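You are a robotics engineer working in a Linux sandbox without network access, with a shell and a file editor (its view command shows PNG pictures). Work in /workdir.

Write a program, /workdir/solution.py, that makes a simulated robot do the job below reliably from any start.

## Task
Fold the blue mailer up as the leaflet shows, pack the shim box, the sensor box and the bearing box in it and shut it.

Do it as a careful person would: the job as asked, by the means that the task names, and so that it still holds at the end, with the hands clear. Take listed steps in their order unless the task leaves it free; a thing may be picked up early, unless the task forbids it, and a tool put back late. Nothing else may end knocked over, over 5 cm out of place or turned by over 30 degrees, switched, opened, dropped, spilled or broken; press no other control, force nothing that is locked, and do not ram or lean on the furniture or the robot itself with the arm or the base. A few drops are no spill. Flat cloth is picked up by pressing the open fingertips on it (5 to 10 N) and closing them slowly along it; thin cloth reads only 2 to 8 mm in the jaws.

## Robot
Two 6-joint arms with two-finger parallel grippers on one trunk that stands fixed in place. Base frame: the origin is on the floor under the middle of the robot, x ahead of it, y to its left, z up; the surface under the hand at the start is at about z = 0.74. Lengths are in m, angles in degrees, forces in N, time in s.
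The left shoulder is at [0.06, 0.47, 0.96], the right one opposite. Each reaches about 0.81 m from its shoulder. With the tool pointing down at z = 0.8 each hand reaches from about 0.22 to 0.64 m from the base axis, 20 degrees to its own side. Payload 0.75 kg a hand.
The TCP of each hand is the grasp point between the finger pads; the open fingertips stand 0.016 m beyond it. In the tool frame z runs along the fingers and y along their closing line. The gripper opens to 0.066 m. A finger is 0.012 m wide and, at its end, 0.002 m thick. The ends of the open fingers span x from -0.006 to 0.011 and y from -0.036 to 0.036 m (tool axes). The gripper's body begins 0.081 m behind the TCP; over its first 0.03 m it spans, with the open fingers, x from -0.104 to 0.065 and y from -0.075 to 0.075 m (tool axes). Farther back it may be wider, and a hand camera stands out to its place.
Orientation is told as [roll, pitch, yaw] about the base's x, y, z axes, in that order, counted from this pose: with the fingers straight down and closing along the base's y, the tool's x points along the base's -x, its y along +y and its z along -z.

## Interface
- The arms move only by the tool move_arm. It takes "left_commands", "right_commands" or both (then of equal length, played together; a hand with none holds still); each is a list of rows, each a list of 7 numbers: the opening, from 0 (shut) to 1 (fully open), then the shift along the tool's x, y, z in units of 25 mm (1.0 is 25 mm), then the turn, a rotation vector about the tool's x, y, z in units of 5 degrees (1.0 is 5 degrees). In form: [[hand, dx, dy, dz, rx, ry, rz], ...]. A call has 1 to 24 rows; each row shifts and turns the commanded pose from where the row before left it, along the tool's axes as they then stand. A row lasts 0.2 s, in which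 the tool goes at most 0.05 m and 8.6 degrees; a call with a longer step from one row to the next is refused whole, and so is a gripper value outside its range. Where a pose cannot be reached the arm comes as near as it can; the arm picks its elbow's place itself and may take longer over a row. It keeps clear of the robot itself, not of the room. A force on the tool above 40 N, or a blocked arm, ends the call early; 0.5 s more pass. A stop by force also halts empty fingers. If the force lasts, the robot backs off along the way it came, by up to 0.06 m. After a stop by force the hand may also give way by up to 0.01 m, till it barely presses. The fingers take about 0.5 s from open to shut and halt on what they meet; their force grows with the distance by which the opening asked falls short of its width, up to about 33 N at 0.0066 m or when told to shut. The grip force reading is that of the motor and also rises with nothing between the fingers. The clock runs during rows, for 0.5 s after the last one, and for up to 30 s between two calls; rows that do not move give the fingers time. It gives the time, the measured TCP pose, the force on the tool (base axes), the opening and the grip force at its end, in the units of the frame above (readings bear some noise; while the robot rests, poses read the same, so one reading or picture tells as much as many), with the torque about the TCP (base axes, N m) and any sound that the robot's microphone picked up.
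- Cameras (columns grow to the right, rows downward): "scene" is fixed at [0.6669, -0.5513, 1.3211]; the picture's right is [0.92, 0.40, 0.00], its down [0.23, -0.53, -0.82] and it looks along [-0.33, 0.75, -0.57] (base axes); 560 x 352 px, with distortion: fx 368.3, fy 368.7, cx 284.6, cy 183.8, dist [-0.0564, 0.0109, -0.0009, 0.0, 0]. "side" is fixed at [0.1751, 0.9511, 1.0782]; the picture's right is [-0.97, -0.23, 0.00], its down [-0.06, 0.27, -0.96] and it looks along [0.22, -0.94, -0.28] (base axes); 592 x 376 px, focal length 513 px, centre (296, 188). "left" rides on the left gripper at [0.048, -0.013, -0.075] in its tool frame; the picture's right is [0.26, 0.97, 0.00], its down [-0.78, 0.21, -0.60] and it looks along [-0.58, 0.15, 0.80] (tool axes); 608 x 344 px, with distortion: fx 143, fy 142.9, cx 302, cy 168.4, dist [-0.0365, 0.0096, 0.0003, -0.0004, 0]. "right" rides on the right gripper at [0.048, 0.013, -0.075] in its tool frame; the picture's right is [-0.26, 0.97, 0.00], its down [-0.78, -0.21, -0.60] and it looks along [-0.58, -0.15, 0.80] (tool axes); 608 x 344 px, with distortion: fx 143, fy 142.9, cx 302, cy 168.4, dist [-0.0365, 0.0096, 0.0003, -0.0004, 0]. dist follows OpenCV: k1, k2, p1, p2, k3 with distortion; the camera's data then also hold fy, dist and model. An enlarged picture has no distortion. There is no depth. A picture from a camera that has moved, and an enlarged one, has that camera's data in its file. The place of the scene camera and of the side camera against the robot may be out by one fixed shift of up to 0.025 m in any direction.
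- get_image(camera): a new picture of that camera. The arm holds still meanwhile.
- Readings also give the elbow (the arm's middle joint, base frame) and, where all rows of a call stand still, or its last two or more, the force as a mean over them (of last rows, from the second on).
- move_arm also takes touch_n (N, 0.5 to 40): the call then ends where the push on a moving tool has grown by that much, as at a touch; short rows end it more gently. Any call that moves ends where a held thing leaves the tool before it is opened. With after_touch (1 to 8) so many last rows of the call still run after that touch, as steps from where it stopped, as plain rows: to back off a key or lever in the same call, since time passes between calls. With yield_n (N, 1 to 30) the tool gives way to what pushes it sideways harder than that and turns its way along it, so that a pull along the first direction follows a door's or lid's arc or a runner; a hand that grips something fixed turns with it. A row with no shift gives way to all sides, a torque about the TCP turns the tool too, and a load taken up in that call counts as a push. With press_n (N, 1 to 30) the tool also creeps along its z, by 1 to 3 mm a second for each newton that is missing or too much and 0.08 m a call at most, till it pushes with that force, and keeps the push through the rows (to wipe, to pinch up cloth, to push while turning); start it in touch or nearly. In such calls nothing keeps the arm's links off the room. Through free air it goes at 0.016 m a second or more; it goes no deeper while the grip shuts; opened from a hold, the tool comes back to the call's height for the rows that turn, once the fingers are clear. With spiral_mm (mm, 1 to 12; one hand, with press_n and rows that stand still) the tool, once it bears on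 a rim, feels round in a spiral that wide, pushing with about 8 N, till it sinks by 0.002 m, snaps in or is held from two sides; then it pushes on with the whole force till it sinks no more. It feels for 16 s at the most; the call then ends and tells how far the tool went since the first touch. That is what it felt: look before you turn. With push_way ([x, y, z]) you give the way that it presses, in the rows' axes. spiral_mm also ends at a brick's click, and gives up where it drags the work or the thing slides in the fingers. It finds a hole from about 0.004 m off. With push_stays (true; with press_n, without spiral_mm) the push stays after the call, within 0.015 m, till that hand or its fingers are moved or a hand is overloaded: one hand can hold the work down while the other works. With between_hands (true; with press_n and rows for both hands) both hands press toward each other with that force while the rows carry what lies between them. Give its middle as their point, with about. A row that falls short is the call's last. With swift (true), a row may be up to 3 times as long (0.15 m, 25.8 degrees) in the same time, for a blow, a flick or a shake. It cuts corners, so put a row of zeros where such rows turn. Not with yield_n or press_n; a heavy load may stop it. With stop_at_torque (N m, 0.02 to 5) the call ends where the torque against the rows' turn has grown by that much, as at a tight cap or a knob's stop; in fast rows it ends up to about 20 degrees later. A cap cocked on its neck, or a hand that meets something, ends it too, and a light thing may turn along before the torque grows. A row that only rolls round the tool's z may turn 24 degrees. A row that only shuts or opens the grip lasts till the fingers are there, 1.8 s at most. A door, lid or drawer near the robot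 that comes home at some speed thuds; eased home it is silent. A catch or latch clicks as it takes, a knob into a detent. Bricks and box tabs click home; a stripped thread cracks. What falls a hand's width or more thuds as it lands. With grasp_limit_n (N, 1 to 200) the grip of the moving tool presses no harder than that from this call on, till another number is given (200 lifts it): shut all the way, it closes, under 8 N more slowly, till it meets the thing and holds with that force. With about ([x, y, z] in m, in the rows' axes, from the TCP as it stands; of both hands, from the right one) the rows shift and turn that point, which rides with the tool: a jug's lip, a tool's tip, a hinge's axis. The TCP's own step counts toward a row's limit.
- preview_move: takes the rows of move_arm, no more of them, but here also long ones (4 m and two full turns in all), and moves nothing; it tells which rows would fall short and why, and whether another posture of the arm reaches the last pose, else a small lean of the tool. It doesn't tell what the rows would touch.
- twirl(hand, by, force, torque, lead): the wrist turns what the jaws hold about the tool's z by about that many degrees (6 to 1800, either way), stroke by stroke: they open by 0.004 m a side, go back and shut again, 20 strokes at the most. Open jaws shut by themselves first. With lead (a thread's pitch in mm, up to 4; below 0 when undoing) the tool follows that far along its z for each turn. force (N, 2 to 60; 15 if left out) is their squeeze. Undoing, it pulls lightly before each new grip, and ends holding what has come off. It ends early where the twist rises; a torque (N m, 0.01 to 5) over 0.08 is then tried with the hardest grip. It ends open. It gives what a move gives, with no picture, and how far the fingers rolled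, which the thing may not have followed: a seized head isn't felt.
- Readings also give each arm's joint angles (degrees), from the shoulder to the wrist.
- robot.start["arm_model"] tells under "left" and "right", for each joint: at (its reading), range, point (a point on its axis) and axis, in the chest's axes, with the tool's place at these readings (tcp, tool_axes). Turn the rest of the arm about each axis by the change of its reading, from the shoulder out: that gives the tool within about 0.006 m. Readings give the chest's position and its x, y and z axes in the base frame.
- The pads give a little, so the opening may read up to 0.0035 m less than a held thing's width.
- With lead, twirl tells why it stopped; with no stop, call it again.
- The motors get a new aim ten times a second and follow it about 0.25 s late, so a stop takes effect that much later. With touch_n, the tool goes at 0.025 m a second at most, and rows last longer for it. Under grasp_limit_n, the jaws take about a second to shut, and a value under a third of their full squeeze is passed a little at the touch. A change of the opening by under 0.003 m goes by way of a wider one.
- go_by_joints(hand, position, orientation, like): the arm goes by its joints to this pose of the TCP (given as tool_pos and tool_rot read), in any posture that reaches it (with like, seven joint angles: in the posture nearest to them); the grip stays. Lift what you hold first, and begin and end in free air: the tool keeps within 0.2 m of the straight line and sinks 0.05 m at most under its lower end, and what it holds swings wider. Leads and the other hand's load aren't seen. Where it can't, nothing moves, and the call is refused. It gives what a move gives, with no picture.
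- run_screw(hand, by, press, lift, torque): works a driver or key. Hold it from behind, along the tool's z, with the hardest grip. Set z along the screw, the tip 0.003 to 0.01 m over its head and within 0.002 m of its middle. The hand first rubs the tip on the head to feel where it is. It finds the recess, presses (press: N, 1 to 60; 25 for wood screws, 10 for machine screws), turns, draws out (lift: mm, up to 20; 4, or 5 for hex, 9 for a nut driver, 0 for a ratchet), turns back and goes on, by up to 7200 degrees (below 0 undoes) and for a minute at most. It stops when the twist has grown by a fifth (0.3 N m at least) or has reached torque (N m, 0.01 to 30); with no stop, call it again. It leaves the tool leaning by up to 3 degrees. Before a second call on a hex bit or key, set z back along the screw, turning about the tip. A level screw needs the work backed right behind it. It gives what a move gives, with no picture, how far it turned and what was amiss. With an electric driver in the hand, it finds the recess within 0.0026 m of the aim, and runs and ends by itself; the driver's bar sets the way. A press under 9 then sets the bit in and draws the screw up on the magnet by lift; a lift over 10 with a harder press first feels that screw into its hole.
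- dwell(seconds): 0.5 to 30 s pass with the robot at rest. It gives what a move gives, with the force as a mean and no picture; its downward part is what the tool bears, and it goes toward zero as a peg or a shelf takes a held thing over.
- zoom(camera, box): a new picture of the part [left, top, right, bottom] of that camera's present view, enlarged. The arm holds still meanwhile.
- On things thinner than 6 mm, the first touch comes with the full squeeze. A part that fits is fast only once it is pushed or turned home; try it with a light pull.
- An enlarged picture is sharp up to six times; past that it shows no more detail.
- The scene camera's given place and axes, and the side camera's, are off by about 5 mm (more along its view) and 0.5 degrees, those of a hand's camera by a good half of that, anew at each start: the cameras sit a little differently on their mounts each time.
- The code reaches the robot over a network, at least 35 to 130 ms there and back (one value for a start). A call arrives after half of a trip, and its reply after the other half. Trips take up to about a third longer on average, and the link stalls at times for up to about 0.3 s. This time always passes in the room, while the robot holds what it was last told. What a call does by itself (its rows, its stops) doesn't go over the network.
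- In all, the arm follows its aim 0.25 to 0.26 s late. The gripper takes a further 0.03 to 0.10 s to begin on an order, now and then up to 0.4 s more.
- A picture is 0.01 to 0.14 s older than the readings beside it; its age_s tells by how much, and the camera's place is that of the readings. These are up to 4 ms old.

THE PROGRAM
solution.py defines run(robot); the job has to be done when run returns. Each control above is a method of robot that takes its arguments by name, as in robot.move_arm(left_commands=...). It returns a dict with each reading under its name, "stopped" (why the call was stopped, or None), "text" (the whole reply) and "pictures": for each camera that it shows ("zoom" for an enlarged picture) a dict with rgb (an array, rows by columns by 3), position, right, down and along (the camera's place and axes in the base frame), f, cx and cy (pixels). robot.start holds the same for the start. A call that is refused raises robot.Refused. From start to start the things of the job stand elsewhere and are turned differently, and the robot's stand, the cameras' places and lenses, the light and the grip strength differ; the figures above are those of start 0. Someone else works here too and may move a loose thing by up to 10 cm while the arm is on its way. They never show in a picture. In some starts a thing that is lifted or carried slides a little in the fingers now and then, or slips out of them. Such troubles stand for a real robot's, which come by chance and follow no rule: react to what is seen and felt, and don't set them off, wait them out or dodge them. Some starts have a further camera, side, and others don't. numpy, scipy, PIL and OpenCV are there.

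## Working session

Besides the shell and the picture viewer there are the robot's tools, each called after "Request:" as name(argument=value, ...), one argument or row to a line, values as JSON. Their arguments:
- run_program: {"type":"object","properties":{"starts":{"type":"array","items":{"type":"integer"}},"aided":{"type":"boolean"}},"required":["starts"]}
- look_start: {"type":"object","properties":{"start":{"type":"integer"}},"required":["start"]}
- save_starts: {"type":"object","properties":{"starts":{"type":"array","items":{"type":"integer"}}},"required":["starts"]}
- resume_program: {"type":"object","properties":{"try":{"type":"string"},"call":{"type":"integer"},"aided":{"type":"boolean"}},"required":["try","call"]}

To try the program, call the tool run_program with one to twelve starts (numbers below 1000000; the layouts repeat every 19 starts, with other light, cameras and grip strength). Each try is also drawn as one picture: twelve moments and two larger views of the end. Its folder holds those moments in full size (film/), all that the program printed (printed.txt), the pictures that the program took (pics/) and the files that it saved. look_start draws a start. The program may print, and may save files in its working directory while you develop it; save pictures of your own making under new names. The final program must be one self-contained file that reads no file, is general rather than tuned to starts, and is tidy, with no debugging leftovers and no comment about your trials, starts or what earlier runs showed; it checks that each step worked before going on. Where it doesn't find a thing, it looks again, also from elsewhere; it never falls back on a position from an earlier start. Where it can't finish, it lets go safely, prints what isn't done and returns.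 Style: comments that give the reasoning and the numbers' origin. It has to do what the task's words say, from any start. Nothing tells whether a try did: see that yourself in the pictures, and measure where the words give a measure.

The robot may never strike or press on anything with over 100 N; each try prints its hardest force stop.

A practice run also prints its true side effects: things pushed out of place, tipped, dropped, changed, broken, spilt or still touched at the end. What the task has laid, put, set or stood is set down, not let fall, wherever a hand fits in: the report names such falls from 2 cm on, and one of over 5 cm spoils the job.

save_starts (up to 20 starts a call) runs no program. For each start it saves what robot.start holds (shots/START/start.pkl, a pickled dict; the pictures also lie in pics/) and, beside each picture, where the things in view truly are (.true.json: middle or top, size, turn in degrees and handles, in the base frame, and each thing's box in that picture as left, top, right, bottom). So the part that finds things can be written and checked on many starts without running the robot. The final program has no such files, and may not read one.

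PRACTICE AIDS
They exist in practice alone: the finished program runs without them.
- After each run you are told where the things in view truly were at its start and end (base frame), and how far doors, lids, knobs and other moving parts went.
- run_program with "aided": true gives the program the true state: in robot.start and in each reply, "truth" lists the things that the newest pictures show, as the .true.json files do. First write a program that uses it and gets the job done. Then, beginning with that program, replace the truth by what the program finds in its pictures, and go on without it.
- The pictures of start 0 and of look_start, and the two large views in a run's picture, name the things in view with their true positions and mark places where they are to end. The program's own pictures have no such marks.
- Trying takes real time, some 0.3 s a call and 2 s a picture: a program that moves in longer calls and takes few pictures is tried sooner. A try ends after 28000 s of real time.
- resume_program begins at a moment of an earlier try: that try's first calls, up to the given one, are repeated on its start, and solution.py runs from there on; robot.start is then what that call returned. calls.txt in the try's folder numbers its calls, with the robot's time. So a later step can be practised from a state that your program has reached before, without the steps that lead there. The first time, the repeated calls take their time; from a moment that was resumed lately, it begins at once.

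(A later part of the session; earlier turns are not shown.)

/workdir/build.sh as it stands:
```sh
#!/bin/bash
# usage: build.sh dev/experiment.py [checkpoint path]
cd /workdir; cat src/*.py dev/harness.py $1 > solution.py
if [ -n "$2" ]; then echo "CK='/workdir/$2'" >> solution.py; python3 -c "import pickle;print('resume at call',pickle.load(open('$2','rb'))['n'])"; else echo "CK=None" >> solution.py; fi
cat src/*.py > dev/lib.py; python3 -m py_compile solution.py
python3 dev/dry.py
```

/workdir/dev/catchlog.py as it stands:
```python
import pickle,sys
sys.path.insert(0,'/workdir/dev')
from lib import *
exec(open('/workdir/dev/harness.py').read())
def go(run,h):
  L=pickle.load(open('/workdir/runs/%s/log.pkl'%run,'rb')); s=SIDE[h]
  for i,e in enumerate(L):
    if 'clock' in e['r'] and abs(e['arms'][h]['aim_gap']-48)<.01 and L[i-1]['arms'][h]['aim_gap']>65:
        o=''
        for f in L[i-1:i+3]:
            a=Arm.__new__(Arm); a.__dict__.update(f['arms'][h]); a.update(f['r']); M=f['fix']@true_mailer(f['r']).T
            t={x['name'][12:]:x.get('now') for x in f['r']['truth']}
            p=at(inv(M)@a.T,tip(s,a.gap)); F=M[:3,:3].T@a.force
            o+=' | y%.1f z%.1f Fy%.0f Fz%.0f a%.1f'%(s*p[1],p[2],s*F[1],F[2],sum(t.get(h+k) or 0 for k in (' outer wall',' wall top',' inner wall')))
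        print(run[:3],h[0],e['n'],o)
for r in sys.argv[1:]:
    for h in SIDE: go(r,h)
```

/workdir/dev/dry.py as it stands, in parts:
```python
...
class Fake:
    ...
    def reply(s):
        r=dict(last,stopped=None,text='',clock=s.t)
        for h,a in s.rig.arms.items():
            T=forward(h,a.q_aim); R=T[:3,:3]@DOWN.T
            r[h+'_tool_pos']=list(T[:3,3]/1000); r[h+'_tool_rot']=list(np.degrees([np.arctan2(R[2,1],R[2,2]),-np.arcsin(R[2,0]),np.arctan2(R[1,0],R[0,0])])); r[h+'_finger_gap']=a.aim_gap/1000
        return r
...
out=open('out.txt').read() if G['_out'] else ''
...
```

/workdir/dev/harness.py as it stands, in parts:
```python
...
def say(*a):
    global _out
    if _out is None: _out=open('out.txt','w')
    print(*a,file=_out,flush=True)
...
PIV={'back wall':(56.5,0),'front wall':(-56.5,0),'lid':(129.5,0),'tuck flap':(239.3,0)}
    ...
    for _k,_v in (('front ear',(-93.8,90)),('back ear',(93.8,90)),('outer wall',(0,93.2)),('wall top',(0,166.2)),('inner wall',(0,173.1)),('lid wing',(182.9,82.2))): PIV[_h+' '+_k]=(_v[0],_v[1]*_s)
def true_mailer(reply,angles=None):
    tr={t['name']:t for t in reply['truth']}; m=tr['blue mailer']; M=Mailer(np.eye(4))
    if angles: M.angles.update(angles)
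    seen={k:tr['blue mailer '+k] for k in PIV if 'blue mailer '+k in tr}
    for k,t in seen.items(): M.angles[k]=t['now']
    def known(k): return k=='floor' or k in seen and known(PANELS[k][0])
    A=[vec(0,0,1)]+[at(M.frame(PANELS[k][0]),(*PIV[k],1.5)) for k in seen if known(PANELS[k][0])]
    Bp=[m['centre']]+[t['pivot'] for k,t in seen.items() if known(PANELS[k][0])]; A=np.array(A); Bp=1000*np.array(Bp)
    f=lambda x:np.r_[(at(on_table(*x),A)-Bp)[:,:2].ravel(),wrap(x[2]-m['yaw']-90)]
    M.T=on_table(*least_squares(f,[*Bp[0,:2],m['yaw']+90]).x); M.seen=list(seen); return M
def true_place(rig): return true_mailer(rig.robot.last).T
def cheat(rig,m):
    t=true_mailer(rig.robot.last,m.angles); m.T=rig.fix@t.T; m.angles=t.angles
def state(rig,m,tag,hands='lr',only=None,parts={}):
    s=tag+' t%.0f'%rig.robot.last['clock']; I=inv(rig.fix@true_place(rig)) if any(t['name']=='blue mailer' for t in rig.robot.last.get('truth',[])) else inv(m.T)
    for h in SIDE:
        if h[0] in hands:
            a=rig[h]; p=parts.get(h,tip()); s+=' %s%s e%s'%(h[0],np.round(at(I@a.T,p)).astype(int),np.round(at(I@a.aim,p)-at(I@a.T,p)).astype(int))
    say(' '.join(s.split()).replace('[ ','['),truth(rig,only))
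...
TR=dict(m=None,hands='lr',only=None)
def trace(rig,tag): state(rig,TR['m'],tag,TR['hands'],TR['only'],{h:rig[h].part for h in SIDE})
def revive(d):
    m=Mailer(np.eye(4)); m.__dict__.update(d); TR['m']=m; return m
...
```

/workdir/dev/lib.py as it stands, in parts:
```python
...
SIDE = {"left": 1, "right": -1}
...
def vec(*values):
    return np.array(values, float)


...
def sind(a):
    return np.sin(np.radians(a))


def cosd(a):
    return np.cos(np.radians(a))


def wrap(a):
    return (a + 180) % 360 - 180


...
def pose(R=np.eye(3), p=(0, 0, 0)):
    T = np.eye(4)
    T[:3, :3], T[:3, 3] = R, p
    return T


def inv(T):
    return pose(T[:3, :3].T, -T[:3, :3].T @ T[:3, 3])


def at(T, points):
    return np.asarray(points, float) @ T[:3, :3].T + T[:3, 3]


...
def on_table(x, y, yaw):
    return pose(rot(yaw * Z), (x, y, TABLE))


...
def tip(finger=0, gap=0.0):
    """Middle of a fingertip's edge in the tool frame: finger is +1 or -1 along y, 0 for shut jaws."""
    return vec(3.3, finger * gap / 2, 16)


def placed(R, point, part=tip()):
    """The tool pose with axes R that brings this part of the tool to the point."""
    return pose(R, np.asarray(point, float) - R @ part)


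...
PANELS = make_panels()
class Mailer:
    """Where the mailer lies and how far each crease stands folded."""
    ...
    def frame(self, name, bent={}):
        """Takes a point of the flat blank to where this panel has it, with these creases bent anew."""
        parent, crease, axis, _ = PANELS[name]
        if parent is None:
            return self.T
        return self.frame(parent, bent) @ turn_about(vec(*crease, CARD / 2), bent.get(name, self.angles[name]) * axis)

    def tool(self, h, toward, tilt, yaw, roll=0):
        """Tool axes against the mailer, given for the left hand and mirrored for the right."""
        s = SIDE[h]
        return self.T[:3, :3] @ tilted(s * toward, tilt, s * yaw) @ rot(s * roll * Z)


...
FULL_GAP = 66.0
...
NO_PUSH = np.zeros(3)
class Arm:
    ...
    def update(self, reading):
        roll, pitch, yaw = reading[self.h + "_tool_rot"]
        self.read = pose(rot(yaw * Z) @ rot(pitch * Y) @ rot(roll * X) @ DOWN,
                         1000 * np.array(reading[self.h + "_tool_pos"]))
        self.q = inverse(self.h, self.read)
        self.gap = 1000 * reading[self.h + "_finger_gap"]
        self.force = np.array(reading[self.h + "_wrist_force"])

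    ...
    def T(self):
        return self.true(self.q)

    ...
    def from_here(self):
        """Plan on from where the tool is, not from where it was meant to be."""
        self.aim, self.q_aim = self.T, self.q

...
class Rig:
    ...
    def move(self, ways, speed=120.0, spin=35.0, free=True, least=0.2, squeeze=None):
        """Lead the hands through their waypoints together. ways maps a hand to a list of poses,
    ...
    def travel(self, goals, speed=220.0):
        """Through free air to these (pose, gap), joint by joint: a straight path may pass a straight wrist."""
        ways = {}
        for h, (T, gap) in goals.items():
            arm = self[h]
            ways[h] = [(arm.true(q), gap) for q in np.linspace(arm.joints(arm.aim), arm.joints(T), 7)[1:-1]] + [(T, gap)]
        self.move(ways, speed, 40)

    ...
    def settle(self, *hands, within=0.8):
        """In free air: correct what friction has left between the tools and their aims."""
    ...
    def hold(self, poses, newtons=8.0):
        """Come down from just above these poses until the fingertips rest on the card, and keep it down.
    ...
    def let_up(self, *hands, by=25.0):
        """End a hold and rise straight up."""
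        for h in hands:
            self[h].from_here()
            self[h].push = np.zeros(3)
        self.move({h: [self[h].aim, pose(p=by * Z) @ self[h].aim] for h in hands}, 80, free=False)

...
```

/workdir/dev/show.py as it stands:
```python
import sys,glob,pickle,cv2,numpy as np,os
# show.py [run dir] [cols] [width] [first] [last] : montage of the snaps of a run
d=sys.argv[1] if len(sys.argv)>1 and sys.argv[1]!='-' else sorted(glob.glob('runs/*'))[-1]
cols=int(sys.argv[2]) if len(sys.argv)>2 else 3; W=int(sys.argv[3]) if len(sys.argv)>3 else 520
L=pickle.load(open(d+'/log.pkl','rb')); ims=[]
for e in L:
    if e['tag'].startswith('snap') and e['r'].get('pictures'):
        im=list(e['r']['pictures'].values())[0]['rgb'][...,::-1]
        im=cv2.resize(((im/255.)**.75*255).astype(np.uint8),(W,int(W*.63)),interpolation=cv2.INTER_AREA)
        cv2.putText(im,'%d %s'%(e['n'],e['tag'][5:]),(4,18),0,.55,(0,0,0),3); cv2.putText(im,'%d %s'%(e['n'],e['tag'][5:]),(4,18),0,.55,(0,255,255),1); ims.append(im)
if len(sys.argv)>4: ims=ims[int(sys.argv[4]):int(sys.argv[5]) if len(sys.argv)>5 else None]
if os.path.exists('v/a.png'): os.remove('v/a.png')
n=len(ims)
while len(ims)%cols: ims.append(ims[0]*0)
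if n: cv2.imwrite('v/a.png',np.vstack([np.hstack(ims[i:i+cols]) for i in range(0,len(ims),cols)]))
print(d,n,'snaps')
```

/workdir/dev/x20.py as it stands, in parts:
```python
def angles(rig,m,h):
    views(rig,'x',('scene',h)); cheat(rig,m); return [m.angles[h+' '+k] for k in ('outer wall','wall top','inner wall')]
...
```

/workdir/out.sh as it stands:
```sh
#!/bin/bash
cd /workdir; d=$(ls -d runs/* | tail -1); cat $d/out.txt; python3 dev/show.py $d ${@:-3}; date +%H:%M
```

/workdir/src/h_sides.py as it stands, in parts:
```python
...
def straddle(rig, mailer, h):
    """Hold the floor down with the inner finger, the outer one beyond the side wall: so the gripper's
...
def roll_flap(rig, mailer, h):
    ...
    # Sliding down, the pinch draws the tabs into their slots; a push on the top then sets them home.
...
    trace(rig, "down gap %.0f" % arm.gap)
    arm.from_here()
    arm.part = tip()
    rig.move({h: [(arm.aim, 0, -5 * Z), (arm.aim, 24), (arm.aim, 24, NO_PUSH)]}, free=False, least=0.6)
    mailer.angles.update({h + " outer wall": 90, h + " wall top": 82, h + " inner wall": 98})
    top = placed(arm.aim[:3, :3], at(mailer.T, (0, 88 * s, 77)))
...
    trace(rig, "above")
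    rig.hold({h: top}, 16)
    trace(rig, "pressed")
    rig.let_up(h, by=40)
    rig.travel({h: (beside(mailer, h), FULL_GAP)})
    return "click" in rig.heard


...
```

```bash
cd /workdir && python3 dev/catchlog.py 071_start1; python3 - <<'E'
p='dev/harness.py'; s=open(p).read()
a=s.index('def true_mailer'); b=s.index('def true_place')
s=s[:a]+'''_LAST=dict(T=None,angles={})
def true_mailer(reply,angles=None):
    tr={t['name']:t for t in reply['truth']}; m=tr.get('blue mailer'); M=Mailer(np.eye(4))
    M.angles.update(angles or _LAST['angles'])
    seen={k:tr['blue mailer '+k] for k in PIV if 'blue mailer '+k in tr}
    for k,t in seen.items(): M.angles[k]=t['now']
    def known(k): return k=='floor' or k in seen and known(PANELS[k][0])
    ks=[k for k in seen if known(PANELS[k][0])]
    A=np.array([vec(0,0,1)]*bool(m)+[at(M.frame(PANELS[k][0]),(*PIV[k],1.5)) for k in ks]); Bp=1000*np.array(([m['centre']] if m else [])+[seen[k]['pivot'] for k in ks])
    M.seen=list(seen)
    if not m and len(ks)<2: M.T=_LAST['T'] if _LAST['T'] is not None else TR['m'].T; return M
    f=lambda x:np.r_[(at(on_table(*x),A)-Bp)[:,:2].ravel(),wrap(x[2]-m['yaw']-90) if m else 0]
    M.T=on_table(*least_squares(f,[*Bp[0,:2],m['yaw']+90 if m else 0]).x); _LAST.update(T=M.T,angles=dict(M.angles)); return M
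'''+s[b:]
s=s.replace("I=inv(rig.fix@true_place(rig)) if any(t['name']=='blue mailer' for t in rig.robot.last.get('truth',[])) else inv(m.T)","I=inv(rig.fix@true_place(rig)) if 'truth' in rig.robot.last else inv(m.T)")
open(p,'w').write(s)
p='src/h_sides.py'; s=open(p).read()
s=s.replace("at(mailer.T, (0, 88 * s, 77))","at(mailer.T, (0, 89.5 * s, 77))")
s=s.replace('''    rig.move({h: [pose(p=15 * Z) @ top, (pose(p=15 * Z) @ top, 0)]}, 60, least=0.6, squeeze=200)
    trace(rig, "above")
    rig.hold({h: top}, 16)
    trace(rig, "pressed")
    rig.let_up(h, by=40)
''','''    rig.move({h: [pose(p=15 * Z) @ top]}, 60, squeeze=200)
    if "click" not in rig.heard:
        rig.move({h: [(arm.aim, 0)]}, least=0.6)
        rig.settle(h)
        rig.hold({h: top}, 16)
        trace(rig, "pressed")
        rig.let_up(h, by=15)
    rig.move({h: [pose(p=25 * Z) @ arm.aim]})
''')
open(p,'w').write(s)
E
cat > dev/x26.py <<'E'
def trial(rig,m,h,tilt,x,y,N,steps,speed=20):
    arm,s,gap=rig[h],SIDE[h],FULL_GAP-18; out=s*m.T[:3,1]; cheat(rig,m)
    to=lambda z:placed(m.tool(h,-90,tilt,0),at(m.T,(x,s*y,z)),tip(s,FULL_GAP))
    o=['t%d x%d N%d:'%(tilt,x,N)]
    def log():
        t=true_mailer(rig.robot.last); p=at(inv(rig.fix@t.T)@arm.T,tip(s,arm.gap)); e=at(inv(t.T)@t.frame(h+' inner wall'),(0,245*s,0))
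        o.append('(%.0f %.1f|%.1f %.1f F%.0f)'%(s*p[1],p[2],s*(p[1]-e[1]),p[2]-e[2],out@arm.force))
    rig.travel({h:(to(20),FULL_GAP)}); rig.move({h:[to(8)]},60); rig.settle(h,within=1.5); rig.move({h:[to(-1.5)]},15,free=False)
    arm.from_here(); T,arm.part,arm.drag=arm.T,tip(s,gap),np.zeros(6); low=pose(p=-9*sind(tilt)*Z)@T
    rig.move({h:[(T,FULL_GAP,-6*Z),(low,gap,-6*Z-N*out),low,low,low]},free=False,squeeze=200); log()
    for a in steps:
        rig.move({h:[(pose(p=79*(sind(a)*Z-(1-cosd(a))*out))@low,gap,-N*out)]},speed,free=False,least=.6); log()
    arm.from_here(); arm.part,arm.push=tip(),NO_PUSH
    rig.move({h:[(pose(p=20*out)@arm.aim,FULL_GAP)]},60,free=False,least=.4); say(' '.join(o))
def experiment(rig,m):
    m=revive(m); straddle(rig,m,'left')
    S=(0,2,4,7,10,14,19)
    for tilt,x,y,N in ((10,0,248.5,4),(10,0,248.5,4),(10,30,251.5,4),(10,-30,251.5,4),(25,30,251.5,4),(25,0,248.5,4),(0,0,248.5,4),(10,0,248.5,2)):
        trial(rig,m,'right',tilt,x,y,N,S)
E
./build.sh dev/x26.py runs/070_start1/ck_side_left.pkl | tail -c 300
```

```text
071 r 348  | y249.9 z1.0 Fy4 Fz11 a0.0 | y244.2 z1.0 Fy11 Fz13 a0.0 | y243.7 z5.1 Fy6 Fz-7 a1.5 | y220.2 z44.7 Fy-0 Fz-6 a-0.1
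071 r 359  | y248.2 z1.2 Fy5 Fz8 a-0.1 | y244.0 z1.0 Fy14 Fz14 a-0.1 | y243.9 z4.7 Fy8 Fz-7 a3.0 | y218.0 z44.0 Fy-0 Fz-6 a0.3
071 r 370  | y248.3 z1.0 Fy0 Fz8 a0.3 | y244.3 z0.9 Fy11 Fz10 a-0.2 | y244.1 z3.4 Fy8 Fz-7 a1.9 | y218.3 z44.4 Fy-0 Fz-6 a0.6
071 r 381  | y249.1 z1.1 Fy2 Fz10 a0.7 | y244.0 z0.9 Fy9 Fz13 a0.1 | y244.1 z3.6 Fy9 Fz-7 a2.0 | y220.2 z44.4 Fy-0 Fz-6 a1.0
071 r 392  | y247.9 z0.6 Fy2 Fz12 a1.0 | y244.1 z0.6 Fy13 Fz12 a0.7 | y243.7 z3.3 Fy8 Fz-6 a2.8 | y231.2 z43.1 Fy6 Fz-4 a35.2
resume at call 339
dry: 120 s 
```

Request:
resume_program(
  try="070_start1",
  call=339,
  aided=true,
)

```text
start 1: the program ran to its end; ended at 746 s after 103 calls; force stops 0; side effects: spares box is still touched; picture: runs/072_start1/film.png
truly, at the start (base frame, m): blue mailer middle [0.298, -0.024, 0.741], turned -61.0 degrees; shim box middle [0.337, 0.45, 0.748], turned 135.0 degrees; blue mailer inside top [0.301, -0.022, 0.743], turned -61.0 degrees; sensor box middle [0.496, 0.313, 0.748], turned 99.0 degrees; bearing box middle [0.226, -0.379, 0.748], turned 143.0 degrees; blue mailer left lid wing middle [0.407, 0.16, 0.741], turned to 0.0 degrees (shut 90.0, open 0.0); blue mailer left back ear middle [0.323, 0.121, 0.741], turned to 0.0 degrees (shut 90.0, open 0.0); blue mailer right outer wall middle [0.36, -0.138, 0.741], turned to -0.0 degrees (shut 90.0, open 0.0); blue mailer right wall top middle [0.379, -0.173, 0.741], turned to 0.0 degrees (shut 90.0, open 0.0); blue mailer right front ear middle [0.272, -0.169, 0.741], turned to -0.0 degrees (shut 90.0, open 0.0); blue mailer right back ear middle [0.433, -0.081, 0.741], turned to 0.0 degrees (shut 90.0, open 0.0); blue mailer left inner wall middle [0.198,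 0.16, 0.741], turned to 0.0 degrees (shut 90.0, open 0.0); blue mailer right inner wall middle [0.398, -0.207, 0.741], turned to 0.0 degrees (shut 90.0, open 0.0); blue mailer front wall middle [0.216, -0.068, 0.741], turned to -0.0 degrees (shut 90.0, open 0.0); blue mailer left wall top middle [0.216, 0.125, 0.741], turned to 0.0 degrees (shut 90.0, open 0.0); blue mailer back wall middle [0.379, 0.021, 0.741], turned to -0.0 degrees (shut 90.0, open 0.0)
truly, at the end (base frame, m): blue mailer middle [0.437, -0.008, 0.741], turned -93.0 degrees; shim box middle [0.337, 0.45, 0.748], turned 135.0 degrees; blue mailer inside top [0.441, -0.008, 0.743], turned -93.0 degrees; sensor box middle [0.529, 0.213, 0.748], turned 90.0 degrees; bearing box middle [0.226, -0.379, 0.748], turned 143.0 degrees; blue mailer left outer wall middle [0.441, 0.085, 0.778], turned to 89.7 degrees (shut 90.0, open 0.0); blue mailer left inner wall middle [0.441, 0.078, 0.78], turned to 100.1 degrees (shut 90.0, open 0.0); blue mailer left front ear middle [0.405, 0.084, 0.779], turned to 89.5 degrees (shut 90.0, open 0.0); blue mailer left back ear middle [0.476, 0.08, 0.779], turned to 89.5 degrees (shut 90.0, open 0.0); blue mailer left wall top middle [0.441, 0.082, 0.815], turned to 79.2 degrees (shut 90.0, open 0.0); blue mailer right inner wall middle [0.427, -0.217, 0.742], turned to 0.1 degrees (shut 90.0, open 0.0); blue mailer right wall top middle [0.429, -0.178, 0.742], turned to -0.1 degrees (shut 90.0, open 0.0); blue mailer front wall middle [0.376, -0.005, 0.777], turned to 83.1 degrees (shut 90.0, open 0.0); blue mailer back wall middle [0.497, -0.011, 0.778], turned to 84.2 degrees (shut 90.0, open 0.0); blue mailer right outer wall middle [0.431, -0.138, 0.742],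 turned to 0.1 degrees (shut 90.0, open 0.0); blue mailer left lid wing middle [0.525, 0.097, 0.865], turned to 0.9 degrees (shut 90.0, open 0.0)
truly, parts that move: blue mailer left lid wing turns from 90 (shut) to 0 (open) degrees: 0 at the start, 0 to 1.1 on the way, 0.9 at the end; blue mailer left back ear turns from 90 (shut) to 0 (open) degrees: 0 at the start, 0 to 89.8 on the way, 89.5 at the end; blue mailer right outer wall turns from 90 (shut) to 0 (open) degrees: -0 at the start, -0 to 3.4 on the way, 0.1 at the end; blue mailer right wall top turns from 90 (shut) to 0 (open) degrees: 0 at the start, -0.3 to 9.7 on the way, -0.1 at the end; blue mailer right front ear turns from 90 (shut) to 0 (open) degrees: -0 at the start, -0 to 102.2 on the way, 102 at the end; blue mailer right back ear turns from 90 (shut) to 0 (open) degrees: 0 at the start, 0 to 102.2 on the way, 102.1 at the end; blue mailer left inner wall turns from 90 (shut) to 0 (open) degrees: 0 at the start, 0 to 100.1 on the way, 100.1 at the end; blue mailer right inner wall turns from 90 (shut) to 0 (open) degrees: 0 at the start, -0.3 to 9.8 on the way, 0.1 at the end
```

```bash
cd /workdir && ./out.sh
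```

```text
t10 x0 N4: (244 0.9|-0.7 1.0 F9) (244 0.9|-1.0 0.7 F8) (244 2.2|-0.8 1.0 F3) (244 5.4|-1.2 1.1 F4) (244 9.7|-1.1 0.8 F3) (244 13.5|-0.9 1.0 F6) (242 18.2|-1.3 0.7 F7) (241 26.1|-1.1 0.7 F6)
t10 x0 N4: (244 1.0|-0.8 1.0 F9) (244 1.0|-0.8 1.0 F10) (244 2.2|-1.1 0.8 F5) (244 4.6|-1.0 0.9 F5) (244 9.1|-0.8 1.2 F8) (244 12.6|-1.0 0.8 F8) (242 18.7|-0.9 0.6 F7) (240 25.4|-1.3 0.5 F9)
t10 x30 N4: (247 0.9|2.2 0.9 F8) (247 1.0|2.0 1.0 F9) (247 1.4|2.0 1.1 F5) (247 5.0|1.8 1.3 F2) (247 9.5|1.9 1.2 F9) (247 12.3|2.0 1.3 F8) (246 19.2|1.8 1.5 F7) (243 26.9|2.0 1.6 F7)
t10 x-30 N4: (247 1.0|2.2 1.0 F9) (247 0.9|2.1 0.9 F9) (247 2.2|2.1 0.6 F5) (247 3.7|2.2 0.8 F6) (247 7.6|1.9 1.0 F8) (246 12.9|1.8 0.9 F7) (245 19.3|1.8 1.0 F8) (243 25.1|1.6 1.2 F8)
t25 x30 N4: (247 1.8|2.4 1.8 F9) (247 1.8|2.5 1.8 F9) (247 2.2|2.3 1.7 F4) (247 4.6|2.1 2.2 F6) (247 8.9|2.0 3.1 F6) (246 13.2|1.6 3.8 F6) (245 19.4|1.5 4.2 F7) (243 27.6|0.8 4.3 F6)
t25 x0 N4: (243 4.1|-2.2 4.2 F11) (243 4.2|-2.3 4.2 F11) (229 6.1|-16.2 6.1 F-2) (229 9.0|-16.2 9.1 F-2) (229 11.2|-15.6 11.2 F-0) (228 16.5|-17.1 16.5 F0) (227 21.8|-17.8 21.8 F0) (225 28.3|-19.7 28.3 F-0)
t0 x0 N4: (240 3.1|-4.8 3.3 F3) (230 3.5|-15.0 3.5 F1) (228 5.8|-16.6 5.9 F-3) (229 9.0|-16.3 9.0 F-1) (227 14.2|-18.1 14.2 F1) (227 18.2|-18.1 18.3 F1) (225 24.5|-19.8 24.5 F-1) (223 31.2|-22.4 31.2 F1)
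t10 x0 N2: (245 0.8|-0.4 0.9 F7) (244 0.8|-0.6 0.9 F8) (244 2.0|-0.9 1.1 F1) (244 4.1|-1.0 1.0 F3) (244 8.7|-0.8 0.8 F4) (244 14.1|-0.8 0.7 F4) (243 20.2|-0.9 0.8 F5) (241 26.7|-0.9 0.7 F5)
runs/072_start1 0 snaps
15:30
```

```bash
cd /workdir; ls; wc -l src/*.py dev/*.py; cat build.sh
```

```text
__pycache__
build.sh
dev
out.sh
pics
runs
shots
solution.py
src
start0
v
   155 src/a_geom.py
   112 src/b_camera.py
   139 src/c_blank.py
   256 src/d_rig.py
    65 src/e_fold.py
   156 src/f_walls.py
    73 src/g_ears.py
   158 src/h_sides.py
    73 src/i_pack.py
    75 src/j_lid.py
     9 dev/an3.py
     8 dev/an3b.py
    73 dev/blank0.py
    17 dev/catchlog.py
    54 dev/dry.py
    27 dev/e1.py
    17 dev/e2.py
    11 dev/env1.py
    48 dev/fit1.py
    66 dev/fit2.py
    25 dev/fit3.py
    19 dev/fit4.py
    32 dev/fit5.py
    27 dev/fitf.py
    18 dev/fitf2.py
    31 dev/fitf3.py
     7 dev/fitf4.py
    30 dev/fitf5.py
    29 dev/fitk.py
   124 dev/harness.py
    43 dev/kin.py
  1262 dev/lib.py
    13 dev/mkck.py
    99 dev/model.py
    10 dev/p1.py
     9 dev/p2.py
     8 dev/p3.py
    14 dev/p4.py
    13 dev/p5.py
    26 dev/p6.py
     5 dev/p7.py
    12 dev/p8.py
    10 dev/p9.py
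    70 dev/plan.py
    14 dev/plot.py
    39 dev/rig0.py
    16 dev/show.py
    17 dev/tr.py
     8 dev/vis0.py
    21 dev/x1.py
    13 dev/x10.py
    27 dev/x11.py
    10 dev/x12.py
    36 dev/x13.py
    10 dev/x14.py
    33 dev/x15.py
    31 dev/x16.py
    20 dev/x17.py
    16 dev/x18.py
    19 dev/x19.py
    28 dev/x2.py
    18 dev/x20.py
    18 dev/x21.py
    23 dev/x22.py
    14 dev/x23.py
    11 dev/x24.py
    18 dev/x25.py
    19 dev/x26.py
    18 dev/x3.py
    38 dev/x4.py
    21 dev/x5.py
    39 dev/x6.py
    23 dev/x7.py
    28 dev/x8.py
    15 dev/x9.py
  4189 total
#!/bin/bash
# usage: build.sh dev/experiment.py [checkpoint path]
cd /workdir; cat src/*.py dev/harness.py $1 > solution.py
if [ -n "$2" ]; then echo "CK='/workdir/$2'" >> solution.py; python3 -c "import pickle;print('resume at call',pickle.load(open('$2','rb'))['n'])"; else echo "CK=None" >> solution.py; fi
cat src/*.py > dev/lib.py; python3 -m py_compile solution.py
python3 dev/dry.py
```

```bash
cd /workdir; cat src/h_sides.py; cat dev/x25.py; cat dev/x26.py
```

```text
# ---------------------------------------------------------------- the double side walls

def on_flap(mailer, h, wall, curl, r):
    """A point on the inner wall's outer face, r from its crease, and that face's inward normal, with
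    the outer wall at the angle wall and the two creases at the wall's top bent by curl in all."""
    top = np.interp(curl, (0, 40, 90, 110, 150, 163, 172, 180), (0, 14, 58, 72, 88, 88, 74, 72))
    frame = mailer.frame(h + " inner wall", {h + " outer wall": wall, h + " wall top": top, h + " inner wall": curl - top})
    return at(frame, (0, SIDE[h] * (173.1 + r), 0)), frame[:3, 2]


def straddle(rig, mailer, h):
    """Hold the floor down with the inner finger, the outer one beyond the side wall: so the gripper's
    rail is out of the way of the inner wall that the other hand rolls over."""
    arm, s = rig[h], SIDE[h]
    R, arm.part = mailer.T[:3, :3] @ rot(4 * s * X) @ tilted(0, 12, 180), tip(s, FULL_GAP)
    rig.travel({h: (placed(R, at(mailer.T, (-12, 62 * s, 120)), arm.part), FULL_GAP)})
    T = placed(R, at(mailer.T, (0, 65 * s, CARD + 1.5)), arm.part)
    rig.move({h: [pose(p=40 * Z) @ T]})
    rig.hold({h: T}, 22)


def unstraddle(rig, mailer, h):
    rig.let_up(h, by=10)
    rig.move({h: [pose(p=mailer.T[:3, :3] @ (-15, 5 * SIDE[h], 100)) @ rig[h].aim]})
    rig[h].part = tip()
    rig.travel({h: (beside(mailer, h), FULL_GAP)})


def catch_flap(rig, mailer, h):
    """Raise the flat side flap by its end. The outer fingertip lands on the table just beyond the cut
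    edge, closes on it and rises with it by friction; the flap is kept up till it has taken a set."""
    arm, s, gap = rig[h], SIDE[h], FULL_GAP - 18
    out = s * mailer.T[:3, 1]

    def to(z):
        return placed(mailer.tool(h, -90, 10, 0), at(mailer.T, (0, s * 248.5, z)), tip(s, FULL_GAP))
    rig.travel({h: (to(35), FULL_GAP)})
    rig.move({h: [to(8)]}, 60)
    rig.settle(h, within=1.5)
    rig.move({h: [to(-1.5)]}, 15, free=False)
    arm.from_here()
    T, arm.part, arm.drag = arm.T, tip(s, gap), np.zeros(6)
    low = pose(p=-9 * sind(10) * Z) @ T
    rig.move({h: [(T, FULL_GAP, -6 * Z), (low, gap, -6 * Z - 6 * out), low, low, low]}, free=False, squeeze=200)
    rig.move({h: [(pose(p=z * Z) @ low, gap, -7 * out) for z in (0, 1, 2.5, 5)]}, free=False, least=0.6)
    rig.move({h: [(pose(p=79 * (sind(a) * Z - (1 - cosd(a)) * out)) @ low, gap, -min(7, 11 - a / 4) * out)
                  for a in range(8, 33, 4)]},
             20, free=False)
    rig.wait(4)
    trace(rig, "held")
    arm.from_here()
    arm.part, arm.push = tip(), NO_PUSH
    rig.move({h: [(pose(p=15 * out) @ arm.aim, FULL_GAP), pose(p=35 * out + 15 * Z) @ arm.aim]}, 60, free=False, least=0.4)


def curl_flap(rig, mailer, h):
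    """One finger scoops under the flap's raised end and keeps the flap curled up till its three
    creases have taken a set."""
    arm, s = rig[h], SIDE[h]
    out, arm.part = s * mailer.T[:3, 1], tip(s, FULL_GAP)

    def to(y, tilt, z):
        return placed(mailer.tool(h, -90, tilt, 0), at(mailer.T, (0, s * y, z)), arm.part)

    def scoop(wall, curl, r, tilt=60, gap=FULL_GAP, newtons=0):
        point, normal = on_flap(mailer, h, wall, curl, r)
        swing, arm.part = max(0, wall - 20) / 4, tip(s, gap)
        return placed(mailer.tool(h, swing - 90, tilt, swing), point, arm.part), gap, newtons * normal
    rig.move({h: [(to(262, 35, 35), FULL_GAP), to(258, 60, 12), to(255, 60, 4)]}, 80)
    rig.settle(h)
    rig.move({h: [to(224, 60, 4)]}, 30, free=False)
    rig.move({h: [scoop(*step) for step in (
        (8, 18, 54), (18, 24, 54, 60, 66, 0.5), (34, 30, 52, 60, 66, 1), (52, 32, 50, 60, 60, 1.5),
        (70, 34, 48, 60, 45, 2), (86, 40, 46, 58, 25, 2.5), (90, 46, 46, 55, 5, 3))]}, 45, 25, free=False)
    rig.wait(5)
    trace(rig, "held")
    rig.move({h: [scoop(76, 38, 46, 55, 0, 1.5), scoop(56, 32, 48, 55, 0), scoop(36, 24, 52, 55, 0)]}, 60, free=False)
    rig.move({h: [pose(p=50 * out) @ arm.aim, pose(p=70 * out + 60 * Z) @ arm.aim]}, 100)
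    arm.part = tip()


def roll_flap(rig, mailer, h):
    """The inner finger rolls the curled flap over and down into the box, while the outer one backs
    the outer wall; then the jaws close on the double wall, and the tabs click into the floor."""
    arm, s = rig[h], SIDE[h]
    curled = min(mailer.angles[h + " wall top"] + mailer.angles[h + " inner wall"], 90)

    def step(wall, curl, r, tilt, newtons):
        point, normal = on_flap(mailer, h, wall, max(curl, curled), r)
        _, y, z = at(inv(mailer.T), point)
        # The hand leans away from the lid, to keep its camera off the wing.
        R = mailer.T[:3, :3] @ rot(-s * tilt * X) @ tilted(0, 10, -170 * s)
        gap = min((94.7 + z * cosd(wall) - s * y) / cosd(tilt) / cosd(10), FULL_GAP) if curl > 100 else 40
        arm.part = tip(s, gap)
        return placed(R, point, arm.part), gap, newtons * normal
    start = step(30, 22, 10 if curled > 60 else 34, 18, 0)[0]
    rig.travel({h: (pose(p=70 * Z + 15 * s * mailer.T[:3, 1]) @ start, 40)})
    rig.move({h: [start]}, 80)
    # Pushed close to the top and stroked toward its end, the flap bends at the outer of the two top creases.
    # The outer wall is left 2 to 4 degrees short of upright: leaning in, it would wedge the ears under the flap.
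    for rows in (((56, 28, 24, 20, 0.5), (76, 34, 17, 22, 1.5), (88, 44, 14, 22, 2.5), (88, 66, 15, 22, 3.5),
                  (88, 90, 18, 22, 4), (87, 110, 24, 20, 3)),
                 ((86, 130, 40, 14, 1.5), (86, 150, 56, 5, 1), (87, 164, 60, 1, 0)),
                 ((89, 173, 61, 0, 0), (90, 180, 61, 0, 0))):
        rig.move({h: [step(*row) for row in rows]}, 30, free=False, least=0.6, squeeze=200)
        trace(rig, "roll gap %.0f" % arm.gap)
    arm.from_here()
    T, rig.heard = arm.aim, ""
    # Sliding down, the pinch draws the tabs into their slots; a push on the top then sets them home.
    rig.move({h: [(T, 0)] * 3}, free=False, squeeze=18)
    rig.move({h: [(pose(p=-drop * Z) @ T, 0, -14 * Z) for drop in (2, 4, 6, 6)]}, 20, free=False, least=0.4)
    trace(rig, "down gap %.0f" % arm.gap)
    arm.from_here()
    arm.part = tip()
    rig.move({h: [(arm.aim, 0, -5 * Z), (arm.aim, 24), (arm.aim, 24, NO_PUSH)]}, free=False, least=0.6)
    mailer.angles.update({h + " outer wall": 90, h + " wall top": 82, h + " inner wall": 98})
    top = placed(arm.aim[:3, :3], at(mailer.T, (0, 89.5 * s, 77)))
    rig.move({h: [pose(p=15 * Z) @ top]}, 60, squeeze=200)
    if "click" not in rig.heard:
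        rig.move({h: [(arm.aim, 0)]}, least=0.6)
        rig.settle(h)
        rig.hold({h: top}, 16)
        trace(rig, "pressed")
        rig.let_up(h, by=15)
    rig.move({h: [pose(p=25 * Z) @ arm.aim]})
    rig.travel({h: (beside(mailer, h), FULL_GAP)})
    return "click" in rig.heard


def fold_side(rig, mailer, h):
    if mailer.angles[h + " outer wall"] < 20:
        straddle(rig, mailer, OTHER[h])
        raise_flap(rig, mailer, h)
    for _ in range(3):
        if roll_flap(rig, mailer, h):
            break
        survey(rig, mailer)
    else:
        raise GiveUp("the tabs of the %s wall did not click" % h)
    unstraddle(rig, mailer, OTHER[h])


def raise_flap(rig, mailer, h):
    for _ in range(5):
        catch_flap(rig, mailer, h)
        mailer.angles.update({h + " wall top": 5, h + " inner wall": 8})
        survey(rig, mailer)
        trace(rig, "caught")
        if at(inv(mailer.T) @ mailer.frame(h + " inner wall"), (0, 245 * SIDE[h], 0))[2] > 7:
            break
    else:
        raise GiveUp("the %s flap would not lift" % h)
    curl_flap(rig, mailer, h)
    mailer.angles.update({h + " outer wall": 50, h + " wall top": 6, h + " inner wall": 20})
    survey(rig, mailer)
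    ck("curled_" + h, rig, mailer)
def experiment(rig,m,packed=()):
    m=revive(m); TR['only']='F B lid'
    for h in SIDE:
        N=h[0].upper(); TR['only']='F B %sout %stop %sin'%(N,N,N); TR['hands']=h[0]
        if m.angles[h+' outer wall']<80: fold_side(rig,m,h); survey(rig,m); ck('side_'+h,rig,m)
    TR['hands']='lr'; TR['only']='F B lid'
    if not getattr(m,'packed',0):
        rig.travel({h:(parked(h),66) for h in SIDE})
        for n in BOXES: pack(rig,m,n); survey(rig,m); boxes(rig)
        m.packed=1; ck('packed',rig,m)
    TR['only']='F B lid tuck Lwing Rwing'
    if m.angles['right lid wing']<60:
        fold_wing(rig,m,'right'); survey(rig,m); leave_wall(rig,m,'left'); ck('wing1',rig,m)
    if m.angles['left lid wing']<60:
        fold_wing(rig,m,'left'); survey(rig,m); ck('wing2',rig,m)
    if m.angles['tuck flap']<70:
        tuck_in(rig,m,'left'); survey(rig,m); ck('tucked',rig,m)
    press_lid(rig,m,'left'); leave_wall(rig,m,'right'); rig.travel({h:(parked(h),66) for h in SIDE}); rig.wait(5); survey(rig,m); trace(rig,'end')
def trial(rig,m,h,tilt,x,y,N,steps,speed=20):
    arm,s,gap=rig[h],SIDE[h],FULL_GAP-18; out=s*m.T[:3,1]; cheat(rig,m)
    to=lambda z:placed(m.tool(h,-90,tilt,0),at(m.T,(x,s*y,z)),tip(s,FULL_GAP))
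    o=['t%d x%d N%d:'%(tilt,x,N)]
    def log():
        t=true_mailer(rig.robot.last); p=at(inv(rig.fix@t.T)@arm.T,tip(s,arm.gap)); e=at(inv(t.T)@t.frame(h+' inner wall'),(0,245*s,0))
        o.append('(%.0f %.1f|%.1f %.1f F%.0f)'%(s*p[1],p[2],s*(p[1]-e[1]),p[2]-e[2],out@arm.force))
    rig.travel({h:(to(20),FULL_GAP)}); rig.move({h:[to(8)]},60); rig.settle(h,within=1.5); rig.move({h:[to(-1.5)]},15,free=False)
    arm.from_here(); T,arm.part,arm.drag=arm.T,tip(s,gap),np.zeros(6); low=pose(p=-9*sind(tilt)*Z)@T
    rig.move({h:[(T,FULL_GAP,-6*Z),(low,gap,-6*Z-N*out),low,low,low]},free=False,squeeze=200); log()
    for a in steps:
        rig.move({h:[(pose(p=79*(sind(a)*Z-(1-cosd(a))*out))@low,gap,-N*out)]},speed,free=False,least=.6); log()
    arm.from_here(); arm.part,arm.push=tip(),NO_PUSH
    rig.move({h:[(pose(p=20*out)@arm.aim,FULL_GAP)]},60,free=False,least=.4); say(' '.join(o))
def experiment(rig,m):
    m=revive(m); straddle(rig,m,'left')
    S=(0,2,4,7,10,14,19)
    for tilt,x,y,N in ((10,0,248.5,4),(10,0,248.5,4),(10,30,251.5,4),(10,-30,251.5,4),(25,30,251.5,4),(25,0,248.5,4),(0,0,248.5,4),(10,0,248.5,2)):
        trial(rig,m,'right',tilt,x,y,N,S)
```

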